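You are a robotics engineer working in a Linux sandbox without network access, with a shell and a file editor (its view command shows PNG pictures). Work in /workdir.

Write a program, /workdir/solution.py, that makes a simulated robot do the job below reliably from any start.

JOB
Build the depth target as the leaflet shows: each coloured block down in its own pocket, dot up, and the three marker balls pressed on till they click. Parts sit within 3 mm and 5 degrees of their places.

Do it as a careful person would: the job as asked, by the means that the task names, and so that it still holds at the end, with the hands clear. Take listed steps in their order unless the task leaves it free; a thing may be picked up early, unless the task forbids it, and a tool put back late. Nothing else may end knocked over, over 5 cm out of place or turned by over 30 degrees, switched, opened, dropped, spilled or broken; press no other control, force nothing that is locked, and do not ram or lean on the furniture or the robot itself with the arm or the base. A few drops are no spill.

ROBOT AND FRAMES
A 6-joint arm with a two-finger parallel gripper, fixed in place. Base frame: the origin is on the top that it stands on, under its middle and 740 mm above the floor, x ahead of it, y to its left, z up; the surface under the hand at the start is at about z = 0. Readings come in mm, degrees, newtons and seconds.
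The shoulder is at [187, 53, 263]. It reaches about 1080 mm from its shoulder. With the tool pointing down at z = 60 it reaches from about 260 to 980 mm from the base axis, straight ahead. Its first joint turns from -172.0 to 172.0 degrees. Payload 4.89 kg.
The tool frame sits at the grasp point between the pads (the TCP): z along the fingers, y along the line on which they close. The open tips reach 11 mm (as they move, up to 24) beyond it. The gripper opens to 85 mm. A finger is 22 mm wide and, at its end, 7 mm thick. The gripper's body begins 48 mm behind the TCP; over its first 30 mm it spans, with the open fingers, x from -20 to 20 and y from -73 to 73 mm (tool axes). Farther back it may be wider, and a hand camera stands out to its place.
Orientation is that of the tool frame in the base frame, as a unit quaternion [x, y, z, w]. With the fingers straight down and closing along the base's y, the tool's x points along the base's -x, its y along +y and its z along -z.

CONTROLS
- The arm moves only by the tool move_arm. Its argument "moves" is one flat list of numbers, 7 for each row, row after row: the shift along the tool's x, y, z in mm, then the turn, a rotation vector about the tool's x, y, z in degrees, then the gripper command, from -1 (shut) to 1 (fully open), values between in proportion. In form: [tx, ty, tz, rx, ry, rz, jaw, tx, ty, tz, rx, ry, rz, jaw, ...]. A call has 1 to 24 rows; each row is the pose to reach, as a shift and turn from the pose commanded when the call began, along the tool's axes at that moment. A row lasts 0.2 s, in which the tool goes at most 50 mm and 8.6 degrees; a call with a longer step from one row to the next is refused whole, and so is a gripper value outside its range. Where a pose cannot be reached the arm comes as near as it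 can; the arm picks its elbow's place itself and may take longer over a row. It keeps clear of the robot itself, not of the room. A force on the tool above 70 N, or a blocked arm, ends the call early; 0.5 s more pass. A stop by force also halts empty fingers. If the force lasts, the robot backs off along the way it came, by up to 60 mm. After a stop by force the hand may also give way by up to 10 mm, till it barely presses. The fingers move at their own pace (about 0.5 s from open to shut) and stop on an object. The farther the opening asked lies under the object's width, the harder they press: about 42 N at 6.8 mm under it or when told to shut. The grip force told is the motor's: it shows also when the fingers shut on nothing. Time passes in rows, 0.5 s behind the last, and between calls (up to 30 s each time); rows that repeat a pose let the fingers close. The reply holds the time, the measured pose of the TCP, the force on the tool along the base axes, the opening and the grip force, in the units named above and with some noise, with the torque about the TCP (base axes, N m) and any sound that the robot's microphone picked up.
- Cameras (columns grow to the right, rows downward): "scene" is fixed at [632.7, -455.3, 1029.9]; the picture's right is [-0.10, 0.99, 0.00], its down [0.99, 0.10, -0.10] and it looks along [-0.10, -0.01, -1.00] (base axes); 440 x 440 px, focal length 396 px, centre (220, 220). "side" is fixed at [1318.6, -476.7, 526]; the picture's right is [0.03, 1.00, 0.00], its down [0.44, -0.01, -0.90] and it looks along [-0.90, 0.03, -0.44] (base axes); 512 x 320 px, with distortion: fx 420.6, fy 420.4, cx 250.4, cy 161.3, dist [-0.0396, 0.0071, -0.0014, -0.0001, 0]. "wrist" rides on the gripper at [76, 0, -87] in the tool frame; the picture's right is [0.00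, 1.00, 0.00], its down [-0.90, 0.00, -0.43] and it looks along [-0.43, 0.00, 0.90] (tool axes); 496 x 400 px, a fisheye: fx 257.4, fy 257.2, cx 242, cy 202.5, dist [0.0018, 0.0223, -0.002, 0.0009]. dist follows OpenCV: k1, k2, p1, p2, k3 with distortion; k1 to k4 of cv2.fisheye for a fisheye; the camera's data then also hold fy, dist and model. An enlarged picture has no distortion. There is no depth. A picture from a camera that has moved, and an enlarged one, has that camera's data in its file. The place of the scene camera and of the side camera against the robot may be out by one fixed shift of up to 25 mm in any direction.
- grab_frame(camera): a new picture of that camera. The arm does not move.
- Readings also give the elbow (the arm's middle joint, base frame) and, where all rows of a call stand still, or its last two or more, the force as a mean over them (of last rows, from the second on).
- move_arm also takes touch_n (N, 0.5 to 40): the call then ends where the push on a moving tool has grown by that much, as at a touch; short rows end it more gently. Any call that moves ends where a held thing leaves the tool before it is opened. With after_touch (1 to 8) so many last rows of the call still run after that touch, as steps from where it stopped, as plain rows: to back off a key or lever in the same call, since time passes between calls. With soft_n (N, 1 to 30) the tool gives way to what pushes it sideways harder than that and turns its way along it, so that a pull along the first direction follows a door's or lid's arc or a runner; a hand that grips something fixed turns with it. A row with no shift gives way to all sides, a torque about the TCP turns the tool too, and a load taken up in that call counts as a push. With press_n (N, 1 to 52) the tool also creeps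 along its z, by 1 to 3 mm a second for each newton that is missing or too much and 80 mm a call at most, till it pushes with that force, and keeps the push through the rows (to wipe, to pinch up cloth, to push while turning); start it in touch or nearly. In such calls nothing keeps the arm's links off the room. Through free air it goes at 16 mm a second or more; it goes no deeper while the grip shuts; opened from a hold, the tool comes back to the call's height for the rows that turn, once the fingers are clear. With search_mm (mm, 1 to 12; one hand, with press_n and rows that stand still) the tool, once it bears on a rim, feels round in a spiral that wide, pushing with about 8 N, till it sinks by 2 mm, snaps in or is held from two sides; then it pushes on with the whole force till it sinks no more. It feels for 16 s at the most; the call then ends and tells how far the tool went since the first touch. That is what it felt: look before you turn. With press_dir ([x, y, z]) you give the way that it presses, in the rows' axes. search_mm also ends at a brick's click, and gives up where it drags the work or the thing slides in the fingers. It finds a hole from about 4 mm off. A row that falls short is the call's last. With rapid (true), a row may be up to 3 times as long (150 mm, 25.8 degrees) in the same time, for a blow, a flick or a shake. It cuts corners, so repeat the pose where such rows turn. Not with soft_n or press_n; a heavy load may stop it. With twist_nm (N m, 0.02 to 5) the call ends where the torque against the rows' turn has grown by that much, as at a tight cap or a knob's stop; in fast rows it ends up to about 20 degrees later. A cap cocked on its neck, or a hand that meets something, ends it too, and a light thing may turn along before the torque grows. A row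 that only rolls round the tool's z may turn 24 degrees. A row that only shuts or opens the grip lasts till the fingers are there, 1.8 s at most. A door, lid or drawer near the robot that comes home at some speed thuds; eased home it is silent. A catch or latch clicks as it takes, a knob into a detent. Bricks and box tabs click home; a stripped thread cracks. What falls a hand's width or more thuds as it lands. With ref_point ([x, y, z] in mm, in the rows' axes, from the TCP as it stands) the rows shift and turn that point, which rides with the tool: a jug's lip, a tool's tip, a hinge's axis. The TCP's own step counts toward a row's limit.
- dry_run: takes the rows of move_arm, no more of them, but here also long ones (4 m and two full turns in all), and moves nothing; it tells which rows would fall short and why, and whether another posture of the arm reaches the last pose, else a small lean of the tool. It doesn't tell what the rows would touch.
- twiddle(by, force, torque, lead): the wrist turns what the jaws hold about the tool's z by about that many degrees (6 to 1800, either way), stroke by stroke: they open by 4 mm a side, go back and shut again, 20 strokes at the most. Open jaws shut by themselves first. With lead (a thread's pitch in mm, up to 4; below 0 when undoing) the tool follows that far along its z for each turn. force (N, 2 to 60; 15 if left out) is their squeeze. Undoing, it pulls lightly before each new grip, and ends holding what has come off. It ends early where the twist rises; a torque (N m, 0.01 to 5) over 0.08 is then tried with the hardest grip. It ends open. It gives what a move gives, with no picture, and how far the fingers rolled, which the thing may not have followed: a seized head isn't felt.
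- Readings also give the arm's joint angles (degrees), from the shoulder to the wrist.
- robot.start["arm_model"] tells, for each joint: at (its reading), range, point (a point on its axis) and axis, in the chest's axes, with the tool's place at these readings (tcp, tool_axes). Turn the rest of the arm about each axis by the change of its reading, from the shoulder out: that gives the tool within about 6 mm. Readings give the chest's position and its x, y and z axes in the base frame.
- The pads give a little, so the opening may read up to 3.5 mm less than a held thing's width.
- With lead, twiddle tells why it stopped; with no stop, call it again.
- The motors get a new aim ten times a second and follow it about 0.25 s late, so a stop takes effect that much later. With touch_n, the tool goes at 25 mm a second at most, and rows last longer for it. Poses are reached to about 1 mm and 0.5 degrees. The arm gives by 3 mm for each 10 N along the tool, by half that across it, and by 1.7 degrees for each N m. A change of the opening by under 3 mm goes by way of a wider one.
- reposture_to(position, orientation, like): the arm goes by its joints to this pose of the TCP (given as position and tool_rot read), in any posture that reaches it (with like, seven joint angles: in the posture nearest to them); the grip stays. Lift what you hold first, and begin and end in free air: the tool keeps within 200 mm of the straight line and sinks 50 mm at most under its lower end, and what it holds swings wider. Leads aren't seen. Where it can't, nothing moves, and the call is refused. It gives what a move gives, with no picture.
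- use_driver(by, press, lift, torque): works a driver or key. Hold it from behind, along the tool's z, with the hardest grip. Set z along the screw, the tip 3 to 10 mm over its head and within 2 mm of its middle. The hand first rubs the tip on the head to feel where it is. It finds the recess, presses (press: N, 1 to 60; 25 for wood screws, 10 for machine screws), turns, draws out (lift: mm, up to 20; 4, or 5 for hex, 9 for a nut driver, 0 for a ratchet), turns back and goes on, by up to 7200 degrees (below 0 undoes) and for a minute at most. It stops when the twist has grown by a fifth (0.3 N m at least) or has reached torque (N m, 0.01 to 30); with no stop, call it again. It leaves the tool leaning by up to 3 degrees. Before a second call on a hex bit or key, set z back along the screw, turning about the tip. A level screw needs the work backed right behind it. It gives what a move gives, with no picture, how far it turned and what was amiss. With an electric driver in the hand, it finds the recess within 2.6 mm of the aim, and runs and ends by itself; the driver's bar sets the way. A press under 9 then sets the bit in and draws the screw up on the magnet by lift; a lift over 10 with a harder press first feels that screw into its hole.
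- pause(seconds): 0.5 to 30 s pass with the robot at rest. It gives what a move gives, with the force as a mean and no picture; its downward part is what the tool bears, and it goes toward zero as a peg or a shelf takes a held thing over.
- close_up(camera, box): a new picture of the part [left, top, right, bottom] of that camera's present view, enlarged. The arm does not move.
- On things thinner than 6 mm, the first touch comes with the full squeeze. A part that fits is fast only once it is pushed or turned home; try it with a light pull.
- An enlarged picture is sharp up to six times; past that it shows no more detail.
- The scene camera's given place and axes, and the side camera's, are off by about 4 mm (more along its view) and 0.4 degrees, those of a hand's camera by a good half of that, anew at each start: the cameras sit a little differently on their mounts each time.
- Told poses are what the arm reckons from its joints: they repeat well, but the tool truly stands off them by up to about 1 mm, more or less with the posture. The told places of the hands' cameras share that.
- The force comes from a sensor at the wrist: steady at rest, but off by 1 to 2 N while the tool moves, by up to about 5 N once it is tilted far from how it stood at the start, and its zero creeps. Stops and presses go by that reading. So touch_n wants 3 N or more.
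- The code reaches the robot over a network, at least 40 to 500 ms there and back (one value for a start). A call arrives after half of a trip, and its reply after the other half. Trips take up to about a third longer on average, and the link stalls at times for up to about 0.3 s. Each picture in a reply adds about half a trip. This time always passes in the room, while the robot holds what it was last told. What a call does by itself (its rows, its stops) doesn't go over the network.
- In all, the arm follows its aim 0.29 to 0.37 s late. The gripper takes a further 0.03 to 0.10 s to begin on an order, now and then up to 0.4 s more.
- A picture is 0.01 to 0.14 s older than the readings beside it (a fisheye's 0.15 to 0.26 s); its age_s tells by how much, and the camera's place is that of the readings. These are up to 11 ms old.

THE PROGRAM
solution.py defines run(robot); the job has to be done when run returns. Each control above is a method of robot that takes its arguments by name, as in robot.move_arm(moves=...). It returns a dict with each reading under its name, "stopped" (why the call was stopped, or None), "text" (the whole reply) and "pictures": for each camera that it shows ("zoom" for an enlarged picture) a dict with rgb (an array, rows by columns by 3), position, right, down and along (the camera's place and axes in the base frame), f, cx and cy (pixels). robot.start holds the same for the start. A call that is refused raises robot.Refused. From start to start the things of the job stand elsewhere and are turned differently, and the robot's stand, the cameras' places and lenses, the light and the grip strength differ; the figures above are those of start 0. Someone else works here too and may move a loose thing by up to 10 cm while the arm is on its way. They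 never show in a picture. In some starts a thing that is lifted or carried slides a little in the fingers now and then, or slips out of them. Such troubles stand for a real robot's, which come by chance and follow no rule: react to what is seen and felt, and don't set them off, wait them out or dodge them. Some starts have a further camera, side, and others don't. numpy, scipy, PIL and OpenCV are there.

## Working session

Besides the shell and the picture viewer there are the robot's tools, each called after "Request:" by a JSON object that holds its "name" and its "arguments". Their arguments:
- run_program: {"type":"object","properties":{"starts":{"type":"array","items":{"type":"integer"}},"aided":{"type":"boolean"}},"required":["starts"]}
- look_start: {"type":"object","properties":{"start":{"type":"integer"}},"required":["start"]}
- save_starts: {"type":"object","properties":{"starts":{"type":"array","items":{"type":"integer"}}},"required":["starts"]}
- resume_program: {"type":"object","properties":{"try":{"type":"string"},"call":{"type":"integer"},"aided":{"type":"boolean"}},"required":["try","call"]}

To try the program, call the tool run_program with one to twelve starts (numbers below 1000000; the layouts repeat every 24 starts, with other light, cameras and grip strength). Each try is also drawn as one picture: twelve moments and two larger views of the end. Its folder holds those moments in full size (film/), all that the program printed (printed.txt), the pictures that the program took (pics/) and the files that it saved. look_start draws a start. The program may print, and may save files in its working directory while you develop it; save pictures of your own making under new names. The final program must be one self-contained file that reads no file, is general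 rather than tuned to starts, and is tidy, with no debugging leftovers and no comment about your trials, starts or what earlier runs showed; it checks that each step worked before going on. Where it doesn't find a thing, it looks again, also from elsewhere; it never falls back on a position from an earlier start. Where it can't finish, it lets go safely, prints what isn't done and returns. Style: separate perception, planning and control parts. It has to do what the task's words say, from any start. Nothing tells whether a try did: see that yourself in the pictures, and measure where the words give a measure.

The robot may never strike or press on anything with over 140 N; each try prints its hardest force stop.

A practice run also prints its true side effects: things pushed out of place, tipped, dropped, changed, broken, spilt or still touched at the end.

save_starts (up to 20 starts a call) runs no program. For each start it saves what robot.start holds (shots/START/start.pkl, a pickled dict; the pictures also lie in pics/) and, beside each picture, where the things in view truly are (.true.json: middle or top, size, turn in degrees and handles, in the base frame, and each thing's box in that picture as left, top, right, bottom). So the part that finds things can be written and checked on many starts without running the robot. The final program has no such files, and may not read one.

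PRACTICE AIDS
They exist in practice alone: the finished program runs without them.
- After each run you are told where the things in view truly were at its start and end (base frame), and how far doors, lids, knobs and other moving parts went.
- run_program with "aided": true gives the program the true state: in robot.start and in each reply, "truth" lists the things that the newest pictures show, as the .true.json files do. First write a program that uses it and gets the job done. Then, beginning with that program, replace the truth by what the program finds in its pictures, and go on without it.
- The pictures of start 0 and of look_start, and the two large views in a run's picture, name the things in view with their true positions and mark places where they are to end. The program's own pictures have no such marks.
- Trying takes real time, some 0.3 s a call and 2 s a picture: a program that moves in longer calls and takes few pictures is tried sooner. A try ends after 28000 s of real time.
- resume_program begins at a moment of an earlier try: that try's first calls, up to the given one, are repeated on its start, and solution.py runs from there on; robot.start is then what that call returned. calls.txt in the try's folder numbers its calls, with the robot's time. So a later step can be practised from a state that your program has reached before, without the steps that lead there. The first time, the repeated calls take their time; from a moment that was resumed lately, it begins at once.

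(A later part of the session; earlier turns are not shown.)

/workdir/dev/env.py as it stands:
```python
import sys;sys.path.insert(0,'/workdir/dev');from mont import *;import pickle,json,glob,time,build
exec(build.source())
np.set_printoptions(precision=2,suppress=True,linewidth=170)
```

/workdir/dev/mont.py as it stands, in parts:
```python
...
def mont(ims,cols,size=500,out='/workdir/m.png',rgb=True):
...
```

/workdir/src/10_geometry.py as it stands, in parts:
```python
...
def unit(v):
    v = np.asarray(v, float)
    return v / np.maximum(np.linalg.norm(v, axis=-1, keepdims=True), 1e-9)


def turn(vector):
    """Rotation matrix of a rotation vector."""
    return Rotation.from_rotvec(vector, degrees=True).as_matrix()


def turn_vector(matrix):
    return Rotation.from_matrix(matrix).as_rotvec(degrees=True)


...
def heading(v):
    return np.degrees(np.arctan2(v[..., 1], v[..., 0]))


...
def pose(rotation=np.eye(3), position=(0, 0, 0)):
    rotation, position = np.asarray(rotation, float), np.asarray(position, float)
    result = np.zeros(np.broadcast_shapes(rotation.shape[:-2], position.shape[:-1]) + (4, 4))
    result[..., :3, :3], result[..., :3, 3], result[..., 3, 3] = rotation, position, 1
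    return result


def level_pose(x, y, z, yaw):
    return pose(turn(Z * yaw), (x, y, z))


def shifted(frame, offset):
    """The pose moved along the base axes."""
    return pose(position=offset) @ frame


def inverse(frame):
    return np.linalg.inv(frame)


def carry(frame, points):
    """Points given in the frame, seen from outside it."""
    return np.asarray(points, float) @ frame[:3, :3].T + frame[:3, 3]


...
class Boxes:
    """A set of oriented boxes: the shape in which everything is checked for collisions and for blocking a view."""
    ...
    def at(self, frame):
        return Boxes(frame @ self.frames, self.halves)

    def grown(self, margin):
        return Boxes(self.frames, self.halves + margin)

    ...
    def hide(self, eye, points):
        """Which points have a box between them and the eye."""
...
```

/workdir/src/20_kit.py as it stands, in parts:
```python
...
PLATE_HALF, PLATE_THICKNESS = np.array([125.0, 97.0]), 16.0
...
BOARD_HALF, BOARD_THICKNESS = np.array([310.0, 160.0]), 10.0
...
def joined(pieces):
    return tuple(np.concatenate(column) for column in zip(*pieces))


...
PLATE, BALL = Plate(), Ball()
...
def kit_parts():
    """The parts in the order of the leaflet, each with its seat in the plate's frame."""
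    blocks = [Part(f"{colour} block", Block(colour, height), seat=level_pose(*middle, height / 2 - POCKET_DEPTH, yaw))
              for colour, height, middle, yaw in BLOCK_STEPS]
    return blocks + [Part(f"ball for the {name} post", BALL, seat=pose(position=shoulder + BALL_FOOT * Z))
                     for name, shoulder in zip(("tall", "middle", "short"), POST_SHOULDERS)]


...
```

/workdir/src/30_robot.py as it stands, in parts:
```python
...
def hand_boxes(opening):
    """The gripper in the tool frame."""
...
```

View /workdir/m.png

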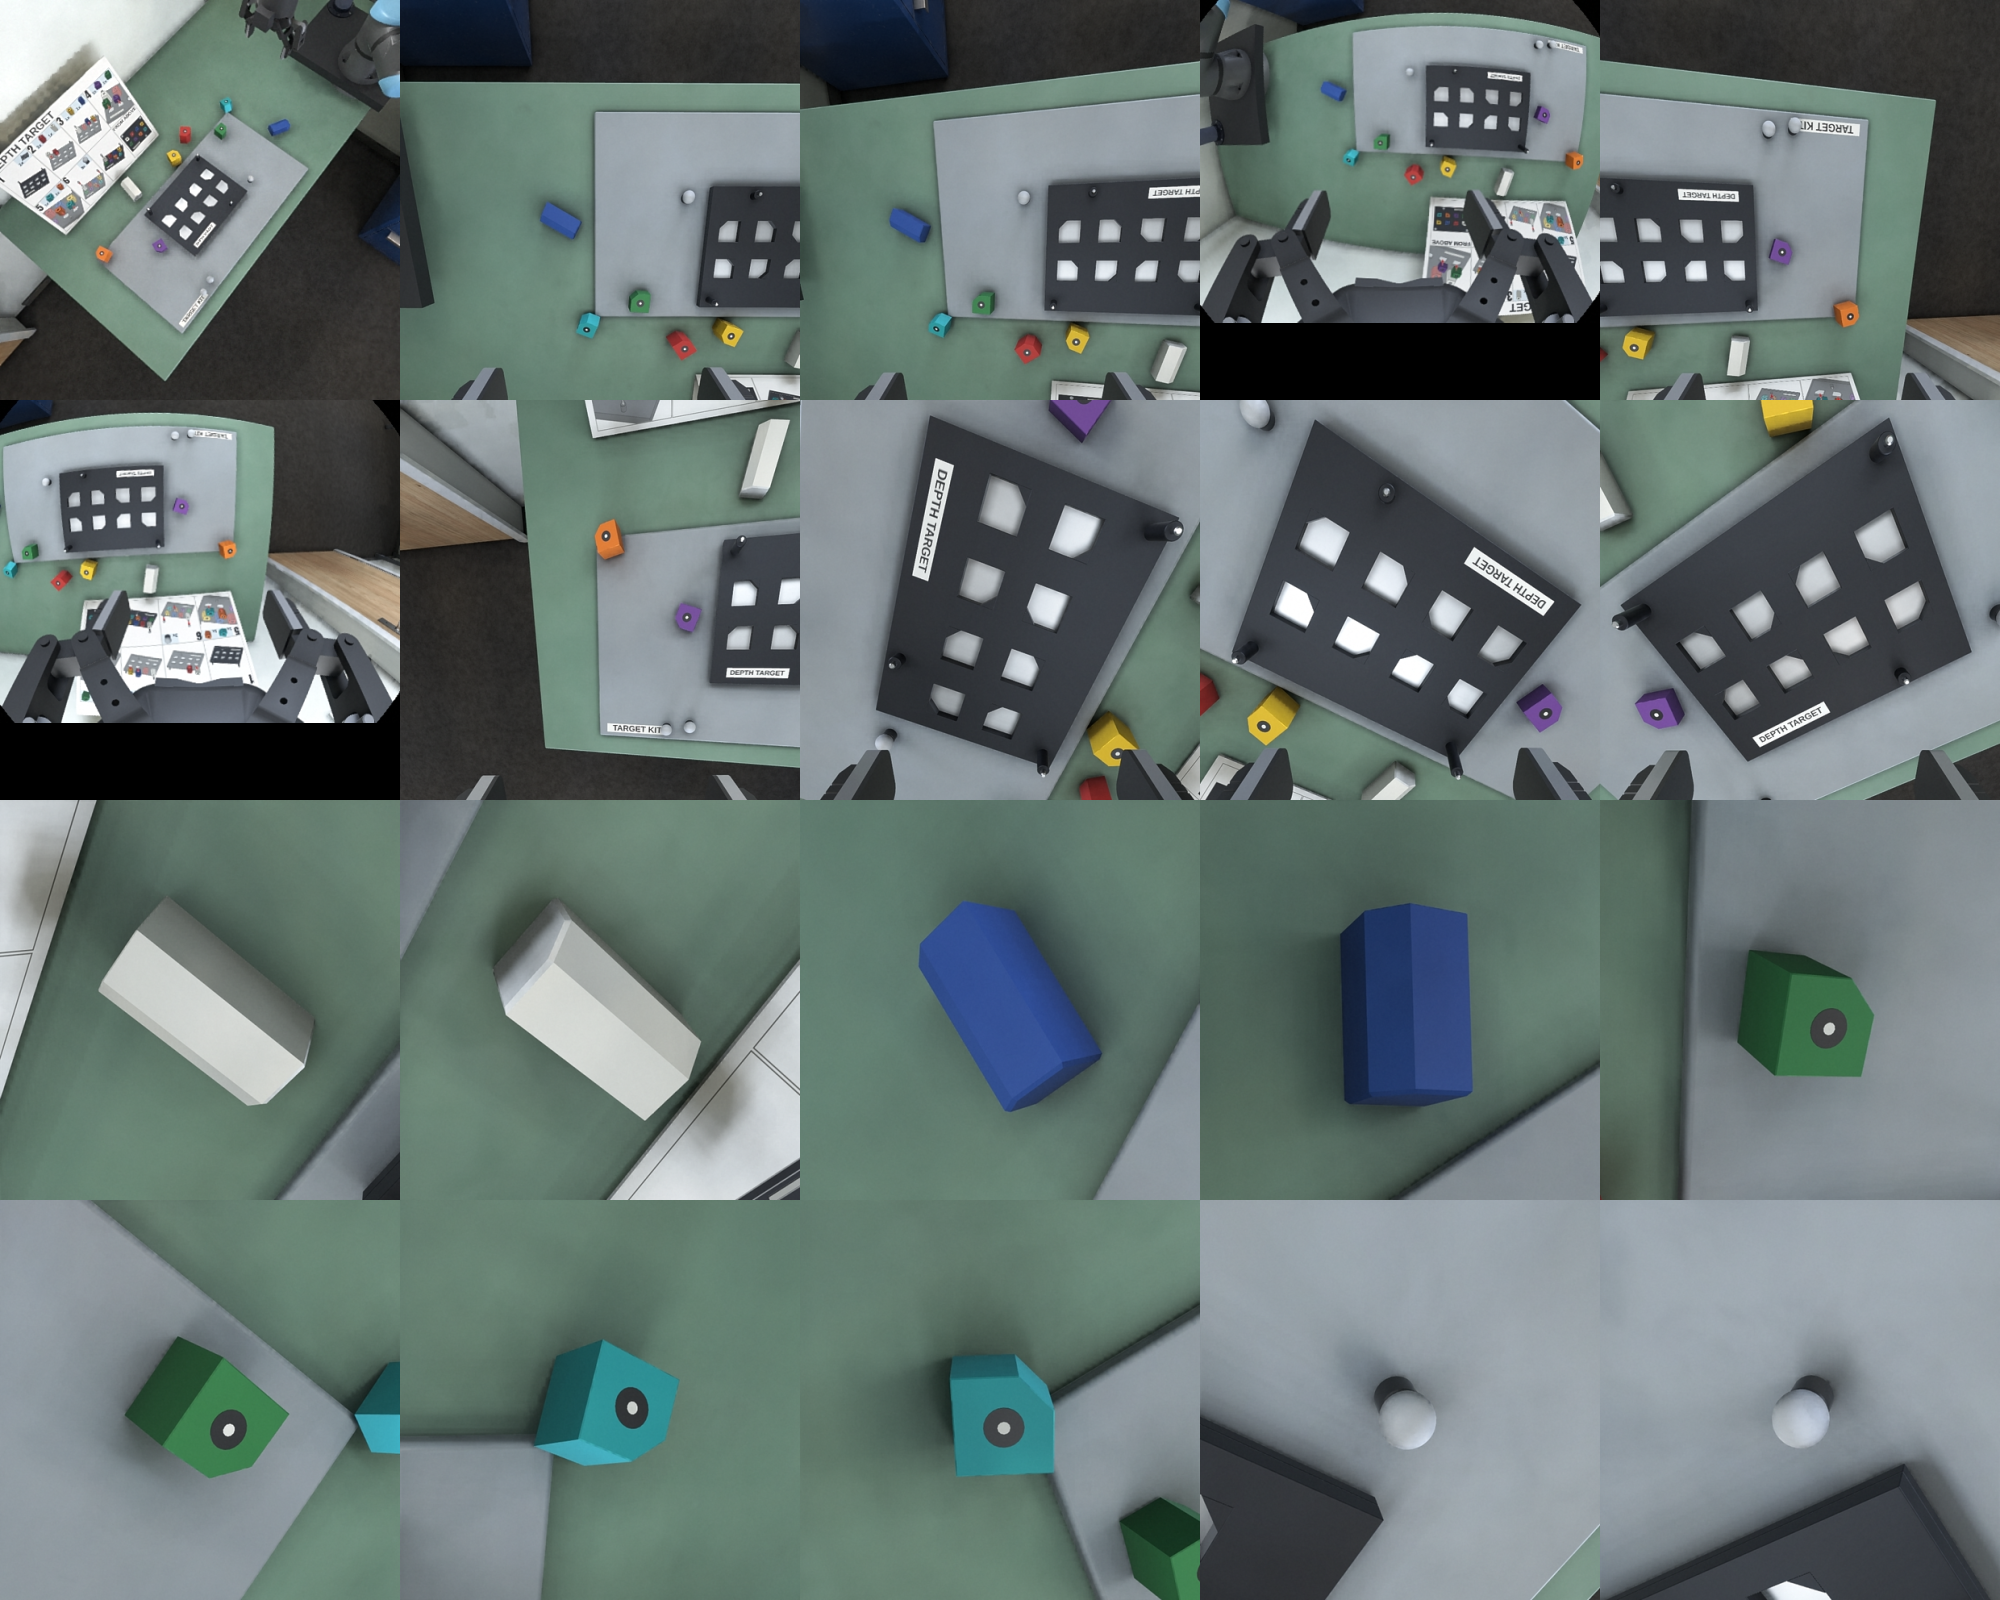

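```bash
cd /workdir && cat > src/40_views.py <<'E'


# ======================================================================================================================
# Perception: pictures and edge fitting
# ======================================================================================================================

EDGE_STEP, EDGE_CONTRAST = 0.7, 0.02


class Lens:
    """Maps points in a camera's frame to picture coordinates: a pinhole, or a fisheye where the data say so."""

    def __init__(self, picture):
        self.focal = np.array([picture["f"], picture.get("fy", picture["f"])], float)
        self.centre = np.array([picture["cx"], picture["cy"]], float)
        self.fisheye = picture["dist"] if picture.get("model") == "fisheye" else None
        self.size = np.array(picture["rgb"].shape[1::-1])

    def project(self, points):
        if self.fisheye is None:
            return self.centre + self.focal * points[..., :2] / np.maximum(points[..., 2:], 1e-3)
        radius = np.maximum(np.linalg.norm(points[..., :2], axis=-1, keepdims=True), 1e-9)
        theta = np.minimum(np.arctan2(radius, points[..., 2:]), 1.5)
        bent = theta * np.polyval([*self.fisheye[::-1], 1], theta ** 2)
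        return self.centre + self.focal * points[..., :2] * bent / radius


@dataclass
class Mount:
    """How a camera truly sits, in the frame of the place that is told for it."""
    error: np.ndarray = field(default_factory=pose)


class View:
    """A picture with its camera, and the hand as it stood in the way."""

    def __init__(self, picture, mount, hand=Boxes()):
        axes = Rotation.from_matrix(np.column_stack([picture[name] for name in ("right", "down", "along")]))
        self.told, self.mount, self.hand = pose(axes.as_matrix(), picture["position"]), mount, hand
        self.lens = Lens(picture)
        self.image = cv2.GaussianBlur(picture["rgb"].astype(np.float32), (0, 0), 0.7)

    @property
    def frame(self):
        return self.told @ self.mount.error

    @property
    def eye(self):
        return self.frame[:3, 3]

    def project(self, points):
        return self.lens.project(carry(inverse(self.frame), points))

    def sees(self, points, blockers=Boxes()):
        pixels = self.project(points)
        seen = np.all((pixels > 3) & (pixels < self.lens.size - 3), axis=1)
        if self.lens.fisheye is not None:
            seen &= np.linalg.norm((pixels - self.lens.centre) / self.lens.focal, axis=1) < 1.08
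        seen[seen] = ~(self.hand + blockers).hide(self.eye, points[seen])
        return seen

    def colours(self, pixels):
        """The picture's colours at a two-dimensional array of picture coordinates."""
        where = np.clip(pixels - 0.5, -9, 9999).astype(np.float32)
        return cv2.remap(self.image, where, None, cv2.INTER_LINEAR, borderMode=cv2.BORDER_REPLICATE)

    def outline(self, shape, frame, blockers):
        """The visible outline of a shape at a pose, in the base frame."""
        points, ways, signs = shape.outline(carry(inverse(frame), self.eye))
        points, ways = carry(frame, points), ways @ frame[:3, :3].T
        seen = self.sees(points, blockers) & (abs(np.sum(ways * unit(points - self.eye), axis=1)) < 0.97)
        return points[seen], ways[seen], signs[seen]


@dataclass
class Edges:
    """Outline points, each with the direction across it, the offset of the picture's edge and how clear that is."""
    points: np.ndarray
    across: np.ndarray
    offset: np.ndarray
    clarity: np.ndarray
    scale: np.ndarray

    def equations(self, middle, reach):
        """Weighted rows and residuals for a shift and a turn (radians) about the middle."""
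        miss = self.offset / (0.4 * reach + 0.3 / self.scale)
        weight = np.sqrt(self.clarity / (1 + miss ** 2) ** 2) / (0.1 * reach + 0.4 / self.scale)
        rows = np.hstack([self.across, np.cross(self.points - middle, self.across)])
        return rows * weight[:, None], self.offset * weight

    def agreement(self, tolerance):
        return self.clarity * np.exp(-0.5 * (self.offset / np.hypot(tolerance, 0.6 / self.scale)) ** 2)


def find_edges(view, shape, frame, blockers, reach):
    """Looks across the shape's outline, as far as the reach, for the nearest clear edge in the picture."""
    points, ways, signs = view.outline(shape, frame, blockers)
    across = unit(np.cross(ways, points - view.eye))
    if not len(points):
        return Edges(points, across, signs, signs, signs)
    pixels = view.project(points)
    stride, along = view.project(points + across) - pixels, unit(view.project(points + ways) - pixels)
    scale = np.linalg.norm(stride, axis=1)
    count = int((reach * np.median(scale) + 1.5) / EDGE_STEP) + 2
    steps = np.arange(-count, count + 1) * EDGE_STEP
    line = pixels[:, None] + steps[:, None] * unit(stride)[:, None]
    profile = sum(view.colours(line + side * along[:, None]) for side in (-1.5, 0, 1.5)) / 3
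    change = profile[:, 2:] - profile[:, :-2]
    strength = np.where(signs[:, None] == 0, np.linalg.norm(change, axis=2), signs[:, None] * change.sum(axis=2) / 1.7)
    before, here, after = strength[:, :-2], strength[:, 1:-1], strength[:, 2:]
    contrast = np.maximum(here, 0) / (profile[:, 2:-2].sum(axis=2) / 1.7 + 60)
    clarity = np.where((here >= before) & (here > after), contrast ** 2 / (contrast ** 2 + EDGE_CONTRAST ** 2), 0)
    offsets = steps[2:-2] + EDGE_STEP * np.clip((after - before) / np.maximum(4 * here - 2 * (before + after), 1e-6),
                                                -0.5, 0.5)
    merit = clarity * contrast ** 0.25 * np.exp(-(offsets / steps[-1]) ** 2)
    best = np.arange(len(points)), merit.argmax(axis=1)
    return Edges(points, across, offsets[best] / scale, clarity[best], scale)


def nudged(frame, step):
    """The pose after a shift and a turn (radians) about its own origin, both along the base axes."""
    return pose(turn(np.degrees(step[3:])) @ frame[:3, :3], frame[:3, 3] + step[:3])


def departure(frame, expected, spread):
    """Rows and residuals that tie a pose to the expected one; the spread is in mm and degrees along its axes."""
    axes = np.kron(np.eye(2), expected[:3, :3].T)
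    rows = axes / (np.asarray(spread, float) * np.repeat([1, np.pi / 180], 3))[:, None]
    back = np.radians(turn_vector(expected[:3, :3] @ frame[:3, :3].T))
    return rows, rows @ np.concatenate([expected[:3, 3] - frame[:3, 3], back])


@dataclass
class Fit:
    """A pose found in pictures. The support is the share of the outline that the pictures bear out."""
    frame: np.ndarray
    support: float
    count: int


def fit_shape(shape, frame, views, blockers, reaches, spread=(10, 10, 10, 20, 20, 20), tolerance=0.6):
    """Moves the shape from the given pose until its outline lies on the edges in all views."""
    expected = frame
    for reach in reaches:
        found = [find_edges(view, shape, frame, blockers, reach) for view in views]
        equations = [edges.equations(frame[:3, 3], reach) for edges in found]
        rows, residuals = joined(equations + [departure(frame, expected, spread)])
        frame = nudged(frame, np.linalg.solve(rows.T @ rows, rows.T @ residuals))
    agreement = np.concatenate([find_edges(view, shape, frame, blockers, 1.0).agreement(tolerance) for view in views])
    return Fit(frame, agreement.sum() / max(len(agreement), 20), len(agreement))


def calibrate(mount, plate, views, blockers):
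    """Finds how the hand's camera sits and where the plate lies, from views of the plate from several sides."""
    level = level_pose(*plate[:2, 3], BOARD_THICKNESS + PLATE_THICKNESS, heading(plate[:3, 0]))
    for reach in (6, 6, 4, 3, 2, 1.5, 1, 1, 1):
        equations = []
        for view in views:
            edges = find_edges(view, PLATE, plate, blockers, reach)
            rows, residuals = edges.equations(plate[:3, 3], reach)
            camera_rows = -edges.equations(view.eye, reach)[0] @ np.kron(np.eye(2), view.told[:3, :3])
            equations.append((np.hstack([rows, camera_rows]) / 4, residuals / 4))
        rows, residuals = departure(plate, level, (50, 50, 0.1, 0.2, 0.2, 20))
        equations.append((np.hstack([rows, 0 * rows]), residuals))
        rows, residuals = departure(mount.error, pose(), (2, 2, 2, 0.3, 0.3, 0.3))
        equations.append((np.hstack([0 * rows, rows]), residuals))
        rows, residuals = joined(equations)
        step = np.linalg.solve(rows.T @ rows, rows.T @ residuals)
        plate, mount.error = nudged(plate, step[:6]), nudged(mount.error, step[6:])
    return fit_shape(PLATE, plate, views, blockers, ())
E
cat >> dev/env.py <<'E'
def load(s):
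    d=pickle.load(open(glob.glob('/workdir/runs/00[78]_start%s/data.pkl'%s)[0],'rb')); m=Mount()
    for e in d['log']:
        e['view']=View(e['pic'],Mount()) if e['tag']=='scene' else View(e['pic'],m,hand_boxes(e['width']).grown(2).at(e['tool']))
    d['mount']=m; d['by']=lambda tag:[e['view'] for e in d['log'] if e['tag']==tag]
    t=d['truth']['target plate']; d['plate']=level_pose(*t['centre'][:2],26,t['yaw'])
    d['parts']={}
    for e in d['log']:
        if not isinstance(e['tag'],str): d['parts'].setdefault((e['tag'][1]['name'],*e['tag'][1]['centre']),(e['tag'][1],[]))[1].append(e['view'])
    return d
DS=[0,2,4,6,11,14,17,19,20,22,23]
def draw(view,items,k=2,blockers=None):
    im=cv2.resize(np.clip(view.image,0,255).astype(np.uint8),None,fx=k,fy=k,interpolation=cv2.INTER_CUBIC)
    for shape,frame in items:
        p,w,s=view.outline(shape,frame,blockers or Boxes())
        for q,sg in zip(view.project(p)*k-0.5,s): cv2.circle(im,tuple(int(v*16) for v in q),20,{0:(255,0,255),1:(255,0,0),-1:(0,255,255)}[int(sg)],-1,cv2.LINE_AA,4)
    return im
E
cat > dev/t_cal.py <<'E'
exec(open('dev/env.py').read())
ims=[]
for s in DS:
    d=load(s); t=time.time(); f=calibrate(d['mount'],shifted(d['plate'],(2,-2,0)),d['by']('plate'),Boxes())
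    single=[fit_shape(PLATE,f.frame,[v],Boxes(),(2,1,1)) for v in d['by']('plate')+d['by']('survey')[1:3]+d['by']('wide')]
    print(s,'%.2fs sup %.2f n %d'%(time.time()-t,f.support,f.count),f.frame[:3,3]-d['plate'][:3,3],turn_vector(f.frame[:3,:3]@d['plate'][:3,:3].T),'mount',d['mount'].error[:3,3],turn_vector(d['mount'].error[:3,:3]))
    print('    ',*[g.frame[:3,3]-f.frame[:3,3] for g in single],np.array([g.support for g in single]))
    if s in(4,20): ims+=[draw(v,[(PLATE,f.frame)]) for v in d['by']('plate')[:2]]
mont(ims,2,900)
E
python dev/t_cal.py
```

```text
0 0.25s sup 0.96 n 1136 [-0.34  0.42  0.  ] [0.04 0.05 0.14] mount [-3.03  1.8   1.93] [-0.12 -0.18  0.  ]
     [ 0.11 -0.09 -0.31] [0.05 0.   0.23] [-0.07  0.05 -0.01] [0.67 0.78 0.53] [ 1.1  -0.13 -0.06] [ 0.87  0.4  -1.5 ] [ 0.95 -0.47 -2.19] [0.95 0.97 0.97 0.86 0.86 0.9  0.91]
2 0.25s sup 0.98 n 1121 [-0.43  0.58  0.01] [0.05 0.   0.16] mount [-0.62 -2.2   2.56] [-0.09 -0.01  0.02]
     [0.   0.01 0.09] [ 0.01 -0.07  0.  ] [-0.05  0.05  0.09] [-0.1   0.77  0.64] [-0.26 -0.64  1.16] [-0.06  0.23 -1.2 ] [-0.16 -0.96  0.09] [0.99 0.99 0.99 0.95 0.94 0.96 0.92]
4 0.25s sup 0.98 n 1121 [-0.24 -0.84  0.02] [-0.07 -0.05  0.34] mount [ 1.55 -0.33  4.95] [0.17 0.16 0.01]
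     [-0.01  0.12 -0.06] [ 0.06 -0.06  0.04] [-0.12  0.02  0.16] [0.32 0.55 0.14] [-0.21 -0.53  0.2 ] [ 0.34  0.06 -1.68] [-0.23 -1.01 -0.58] [0.99 0.99 0.98 0.99 0.98 0.96 0.96]
6 0.25s sup 0.98 n 1121 [-0.53 -1.22  0.01] [-0.06 -0.03 -0.32] mount [-1.18 -2.1   2.08] [0.16 0.25 0.18]
     [-0.05  0.07  0.03] [ 0.13 -0.01  0.15] [-0.13  0.06  0.01] [-0.8  -0.58  1.49] [0.65 0.04 0.05] [-0.74 -1.01 -0.67] [ 0.74 -0.36 -0.92] [0.98 0.98 0.98 0.93 0.9  0.94 0.92]
11 0.24s sup 0.99 n 1125 [ 0.37  0.64 -0.01] [ 0.   -0.01 -0.55] mount [ 0.35 -0.12 -2.63] [0.07 0.14 0.06]
     [ 0.06 -0.03 -0.12] [-0.02 -0.03 -0.02] [-0.05  0.05  0.04] [-0.85 -0.45  0.75] [0.59 0.45 0.13] [-0.75 -0.9  -0.59] [ 0.63 -0.09 -0.46] [0.99 0.99 0.99 0.99 0.99 0.98 0.97]
14 0.25s sup 0.98 n 1127 [ 0.34  1.   -0.01] [0.14 0.09 0.12] mount [-0.24  0.04 -3.95] [-0.06  0.    0.02]
     [ 0.08 -0.07  0.22] [-0.02 -0.1  -0.28] [0.01 0.07 0.09] [-0.84 -0.26  0.52] [0.06 0.29 0.76] [-0.48 -0.42 -1.3 ] [ 0.25 -0.21 -0.94] [0.97 0.99 0.98 0.98 0.97 0.94 0.95]
17 0.25s sup 0.98 n 1141 [-0.08 -1.98  0.02] [ 0.13 -0.26 -0.38] mount [ 0.03 -1.88  6.49] [-0.03 -0.11 -0.06]
     [-0.15 -0.08  0.07] [0.01 0.12 0.34] [ 0.01 -0.08 -0.11] [-0.71 -1.13  1.09] [ 0.17 -0.16  0.24] [-0.66 -1.3  -0.77] [ 0.14 -0.56 -0.76] [0.99 0.97 0.99 0.96 0.97 0.95 0.96]
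19 0.25s sup 0.91 n 1128 [0.21 0.1  0.01] [ 0.01 -0.06  0.13] mount [1.6  0.7  1.19] [0.02 0.23 0.08]
     [ 0.16  0.11 -0.12] [-0.13 -0.12 -0.18] [-0.15  0.07  0.06] [-0.79  0.03  0.7 ] [ 0.2  -0.13  0.21] [-0.42  0.04 -1.14] [ 0.51 -0.28 -0.35] [0.93 0.95 0.91 0.9  0.83 0.88 0.81]
20 0.25s sup 0.97 n 1163 [-0.53  0.22 -0.  ] [ 0.08 -0.02 -0.02] mount [-0.99  1.44 -1.88] [0.08 0.06 0.06]
     [-0.06  0.01 -0.06] [ 0.17  0.01 -0.25] [-0.06 -0.09  0.28] [-0.48  0.19 -0.52] [-0.27  0.47  0.57] [-1.    0.64 -0.82] [-0.76  0.82 -0.7 ] [0.98 0.97 0.98 0.97 0.98 0.97 0.97]
22 0.24s sup 0.98 n 1131 [0.17 0.64 0.02] [ 0.01  0.15 -0.1 ] mount [-1.21 -3.34  3.62] [-0.19 -0.17 -0.  ]
     [0.01 0.11 0.14] [ 0.14 -0.1   0.16] [-0.09  0.05  0.03] [-0.59 -0.02  1.16] [ 0.   -0.58  1.42] [-0.55 -0.53 -0.99] [-0.03 -1.11 -0.06] [0.98 0.99 0.99 0.95 0.98 0.97 0.97]
23 0.25s sup 0.98 n 1157 [-0.2   0.02  0.  ] [-0.01  0.08  0.08] mount [ 1.62  0.08 -0.69] [-0.15  0.11  0.03]
     [0.16 0.13 0.11] [-0.06 -0.14 -0.09] [-0.11  0.03 -0.15] [0.31 1.15 0.57] [ 1.04 -0.53  0.35] [-0.15  1.53  0.27] [ 0.57 -0.15 -1.05] [0.99 0.99 0.99 0.99 0.99 0.97 0.97]
```

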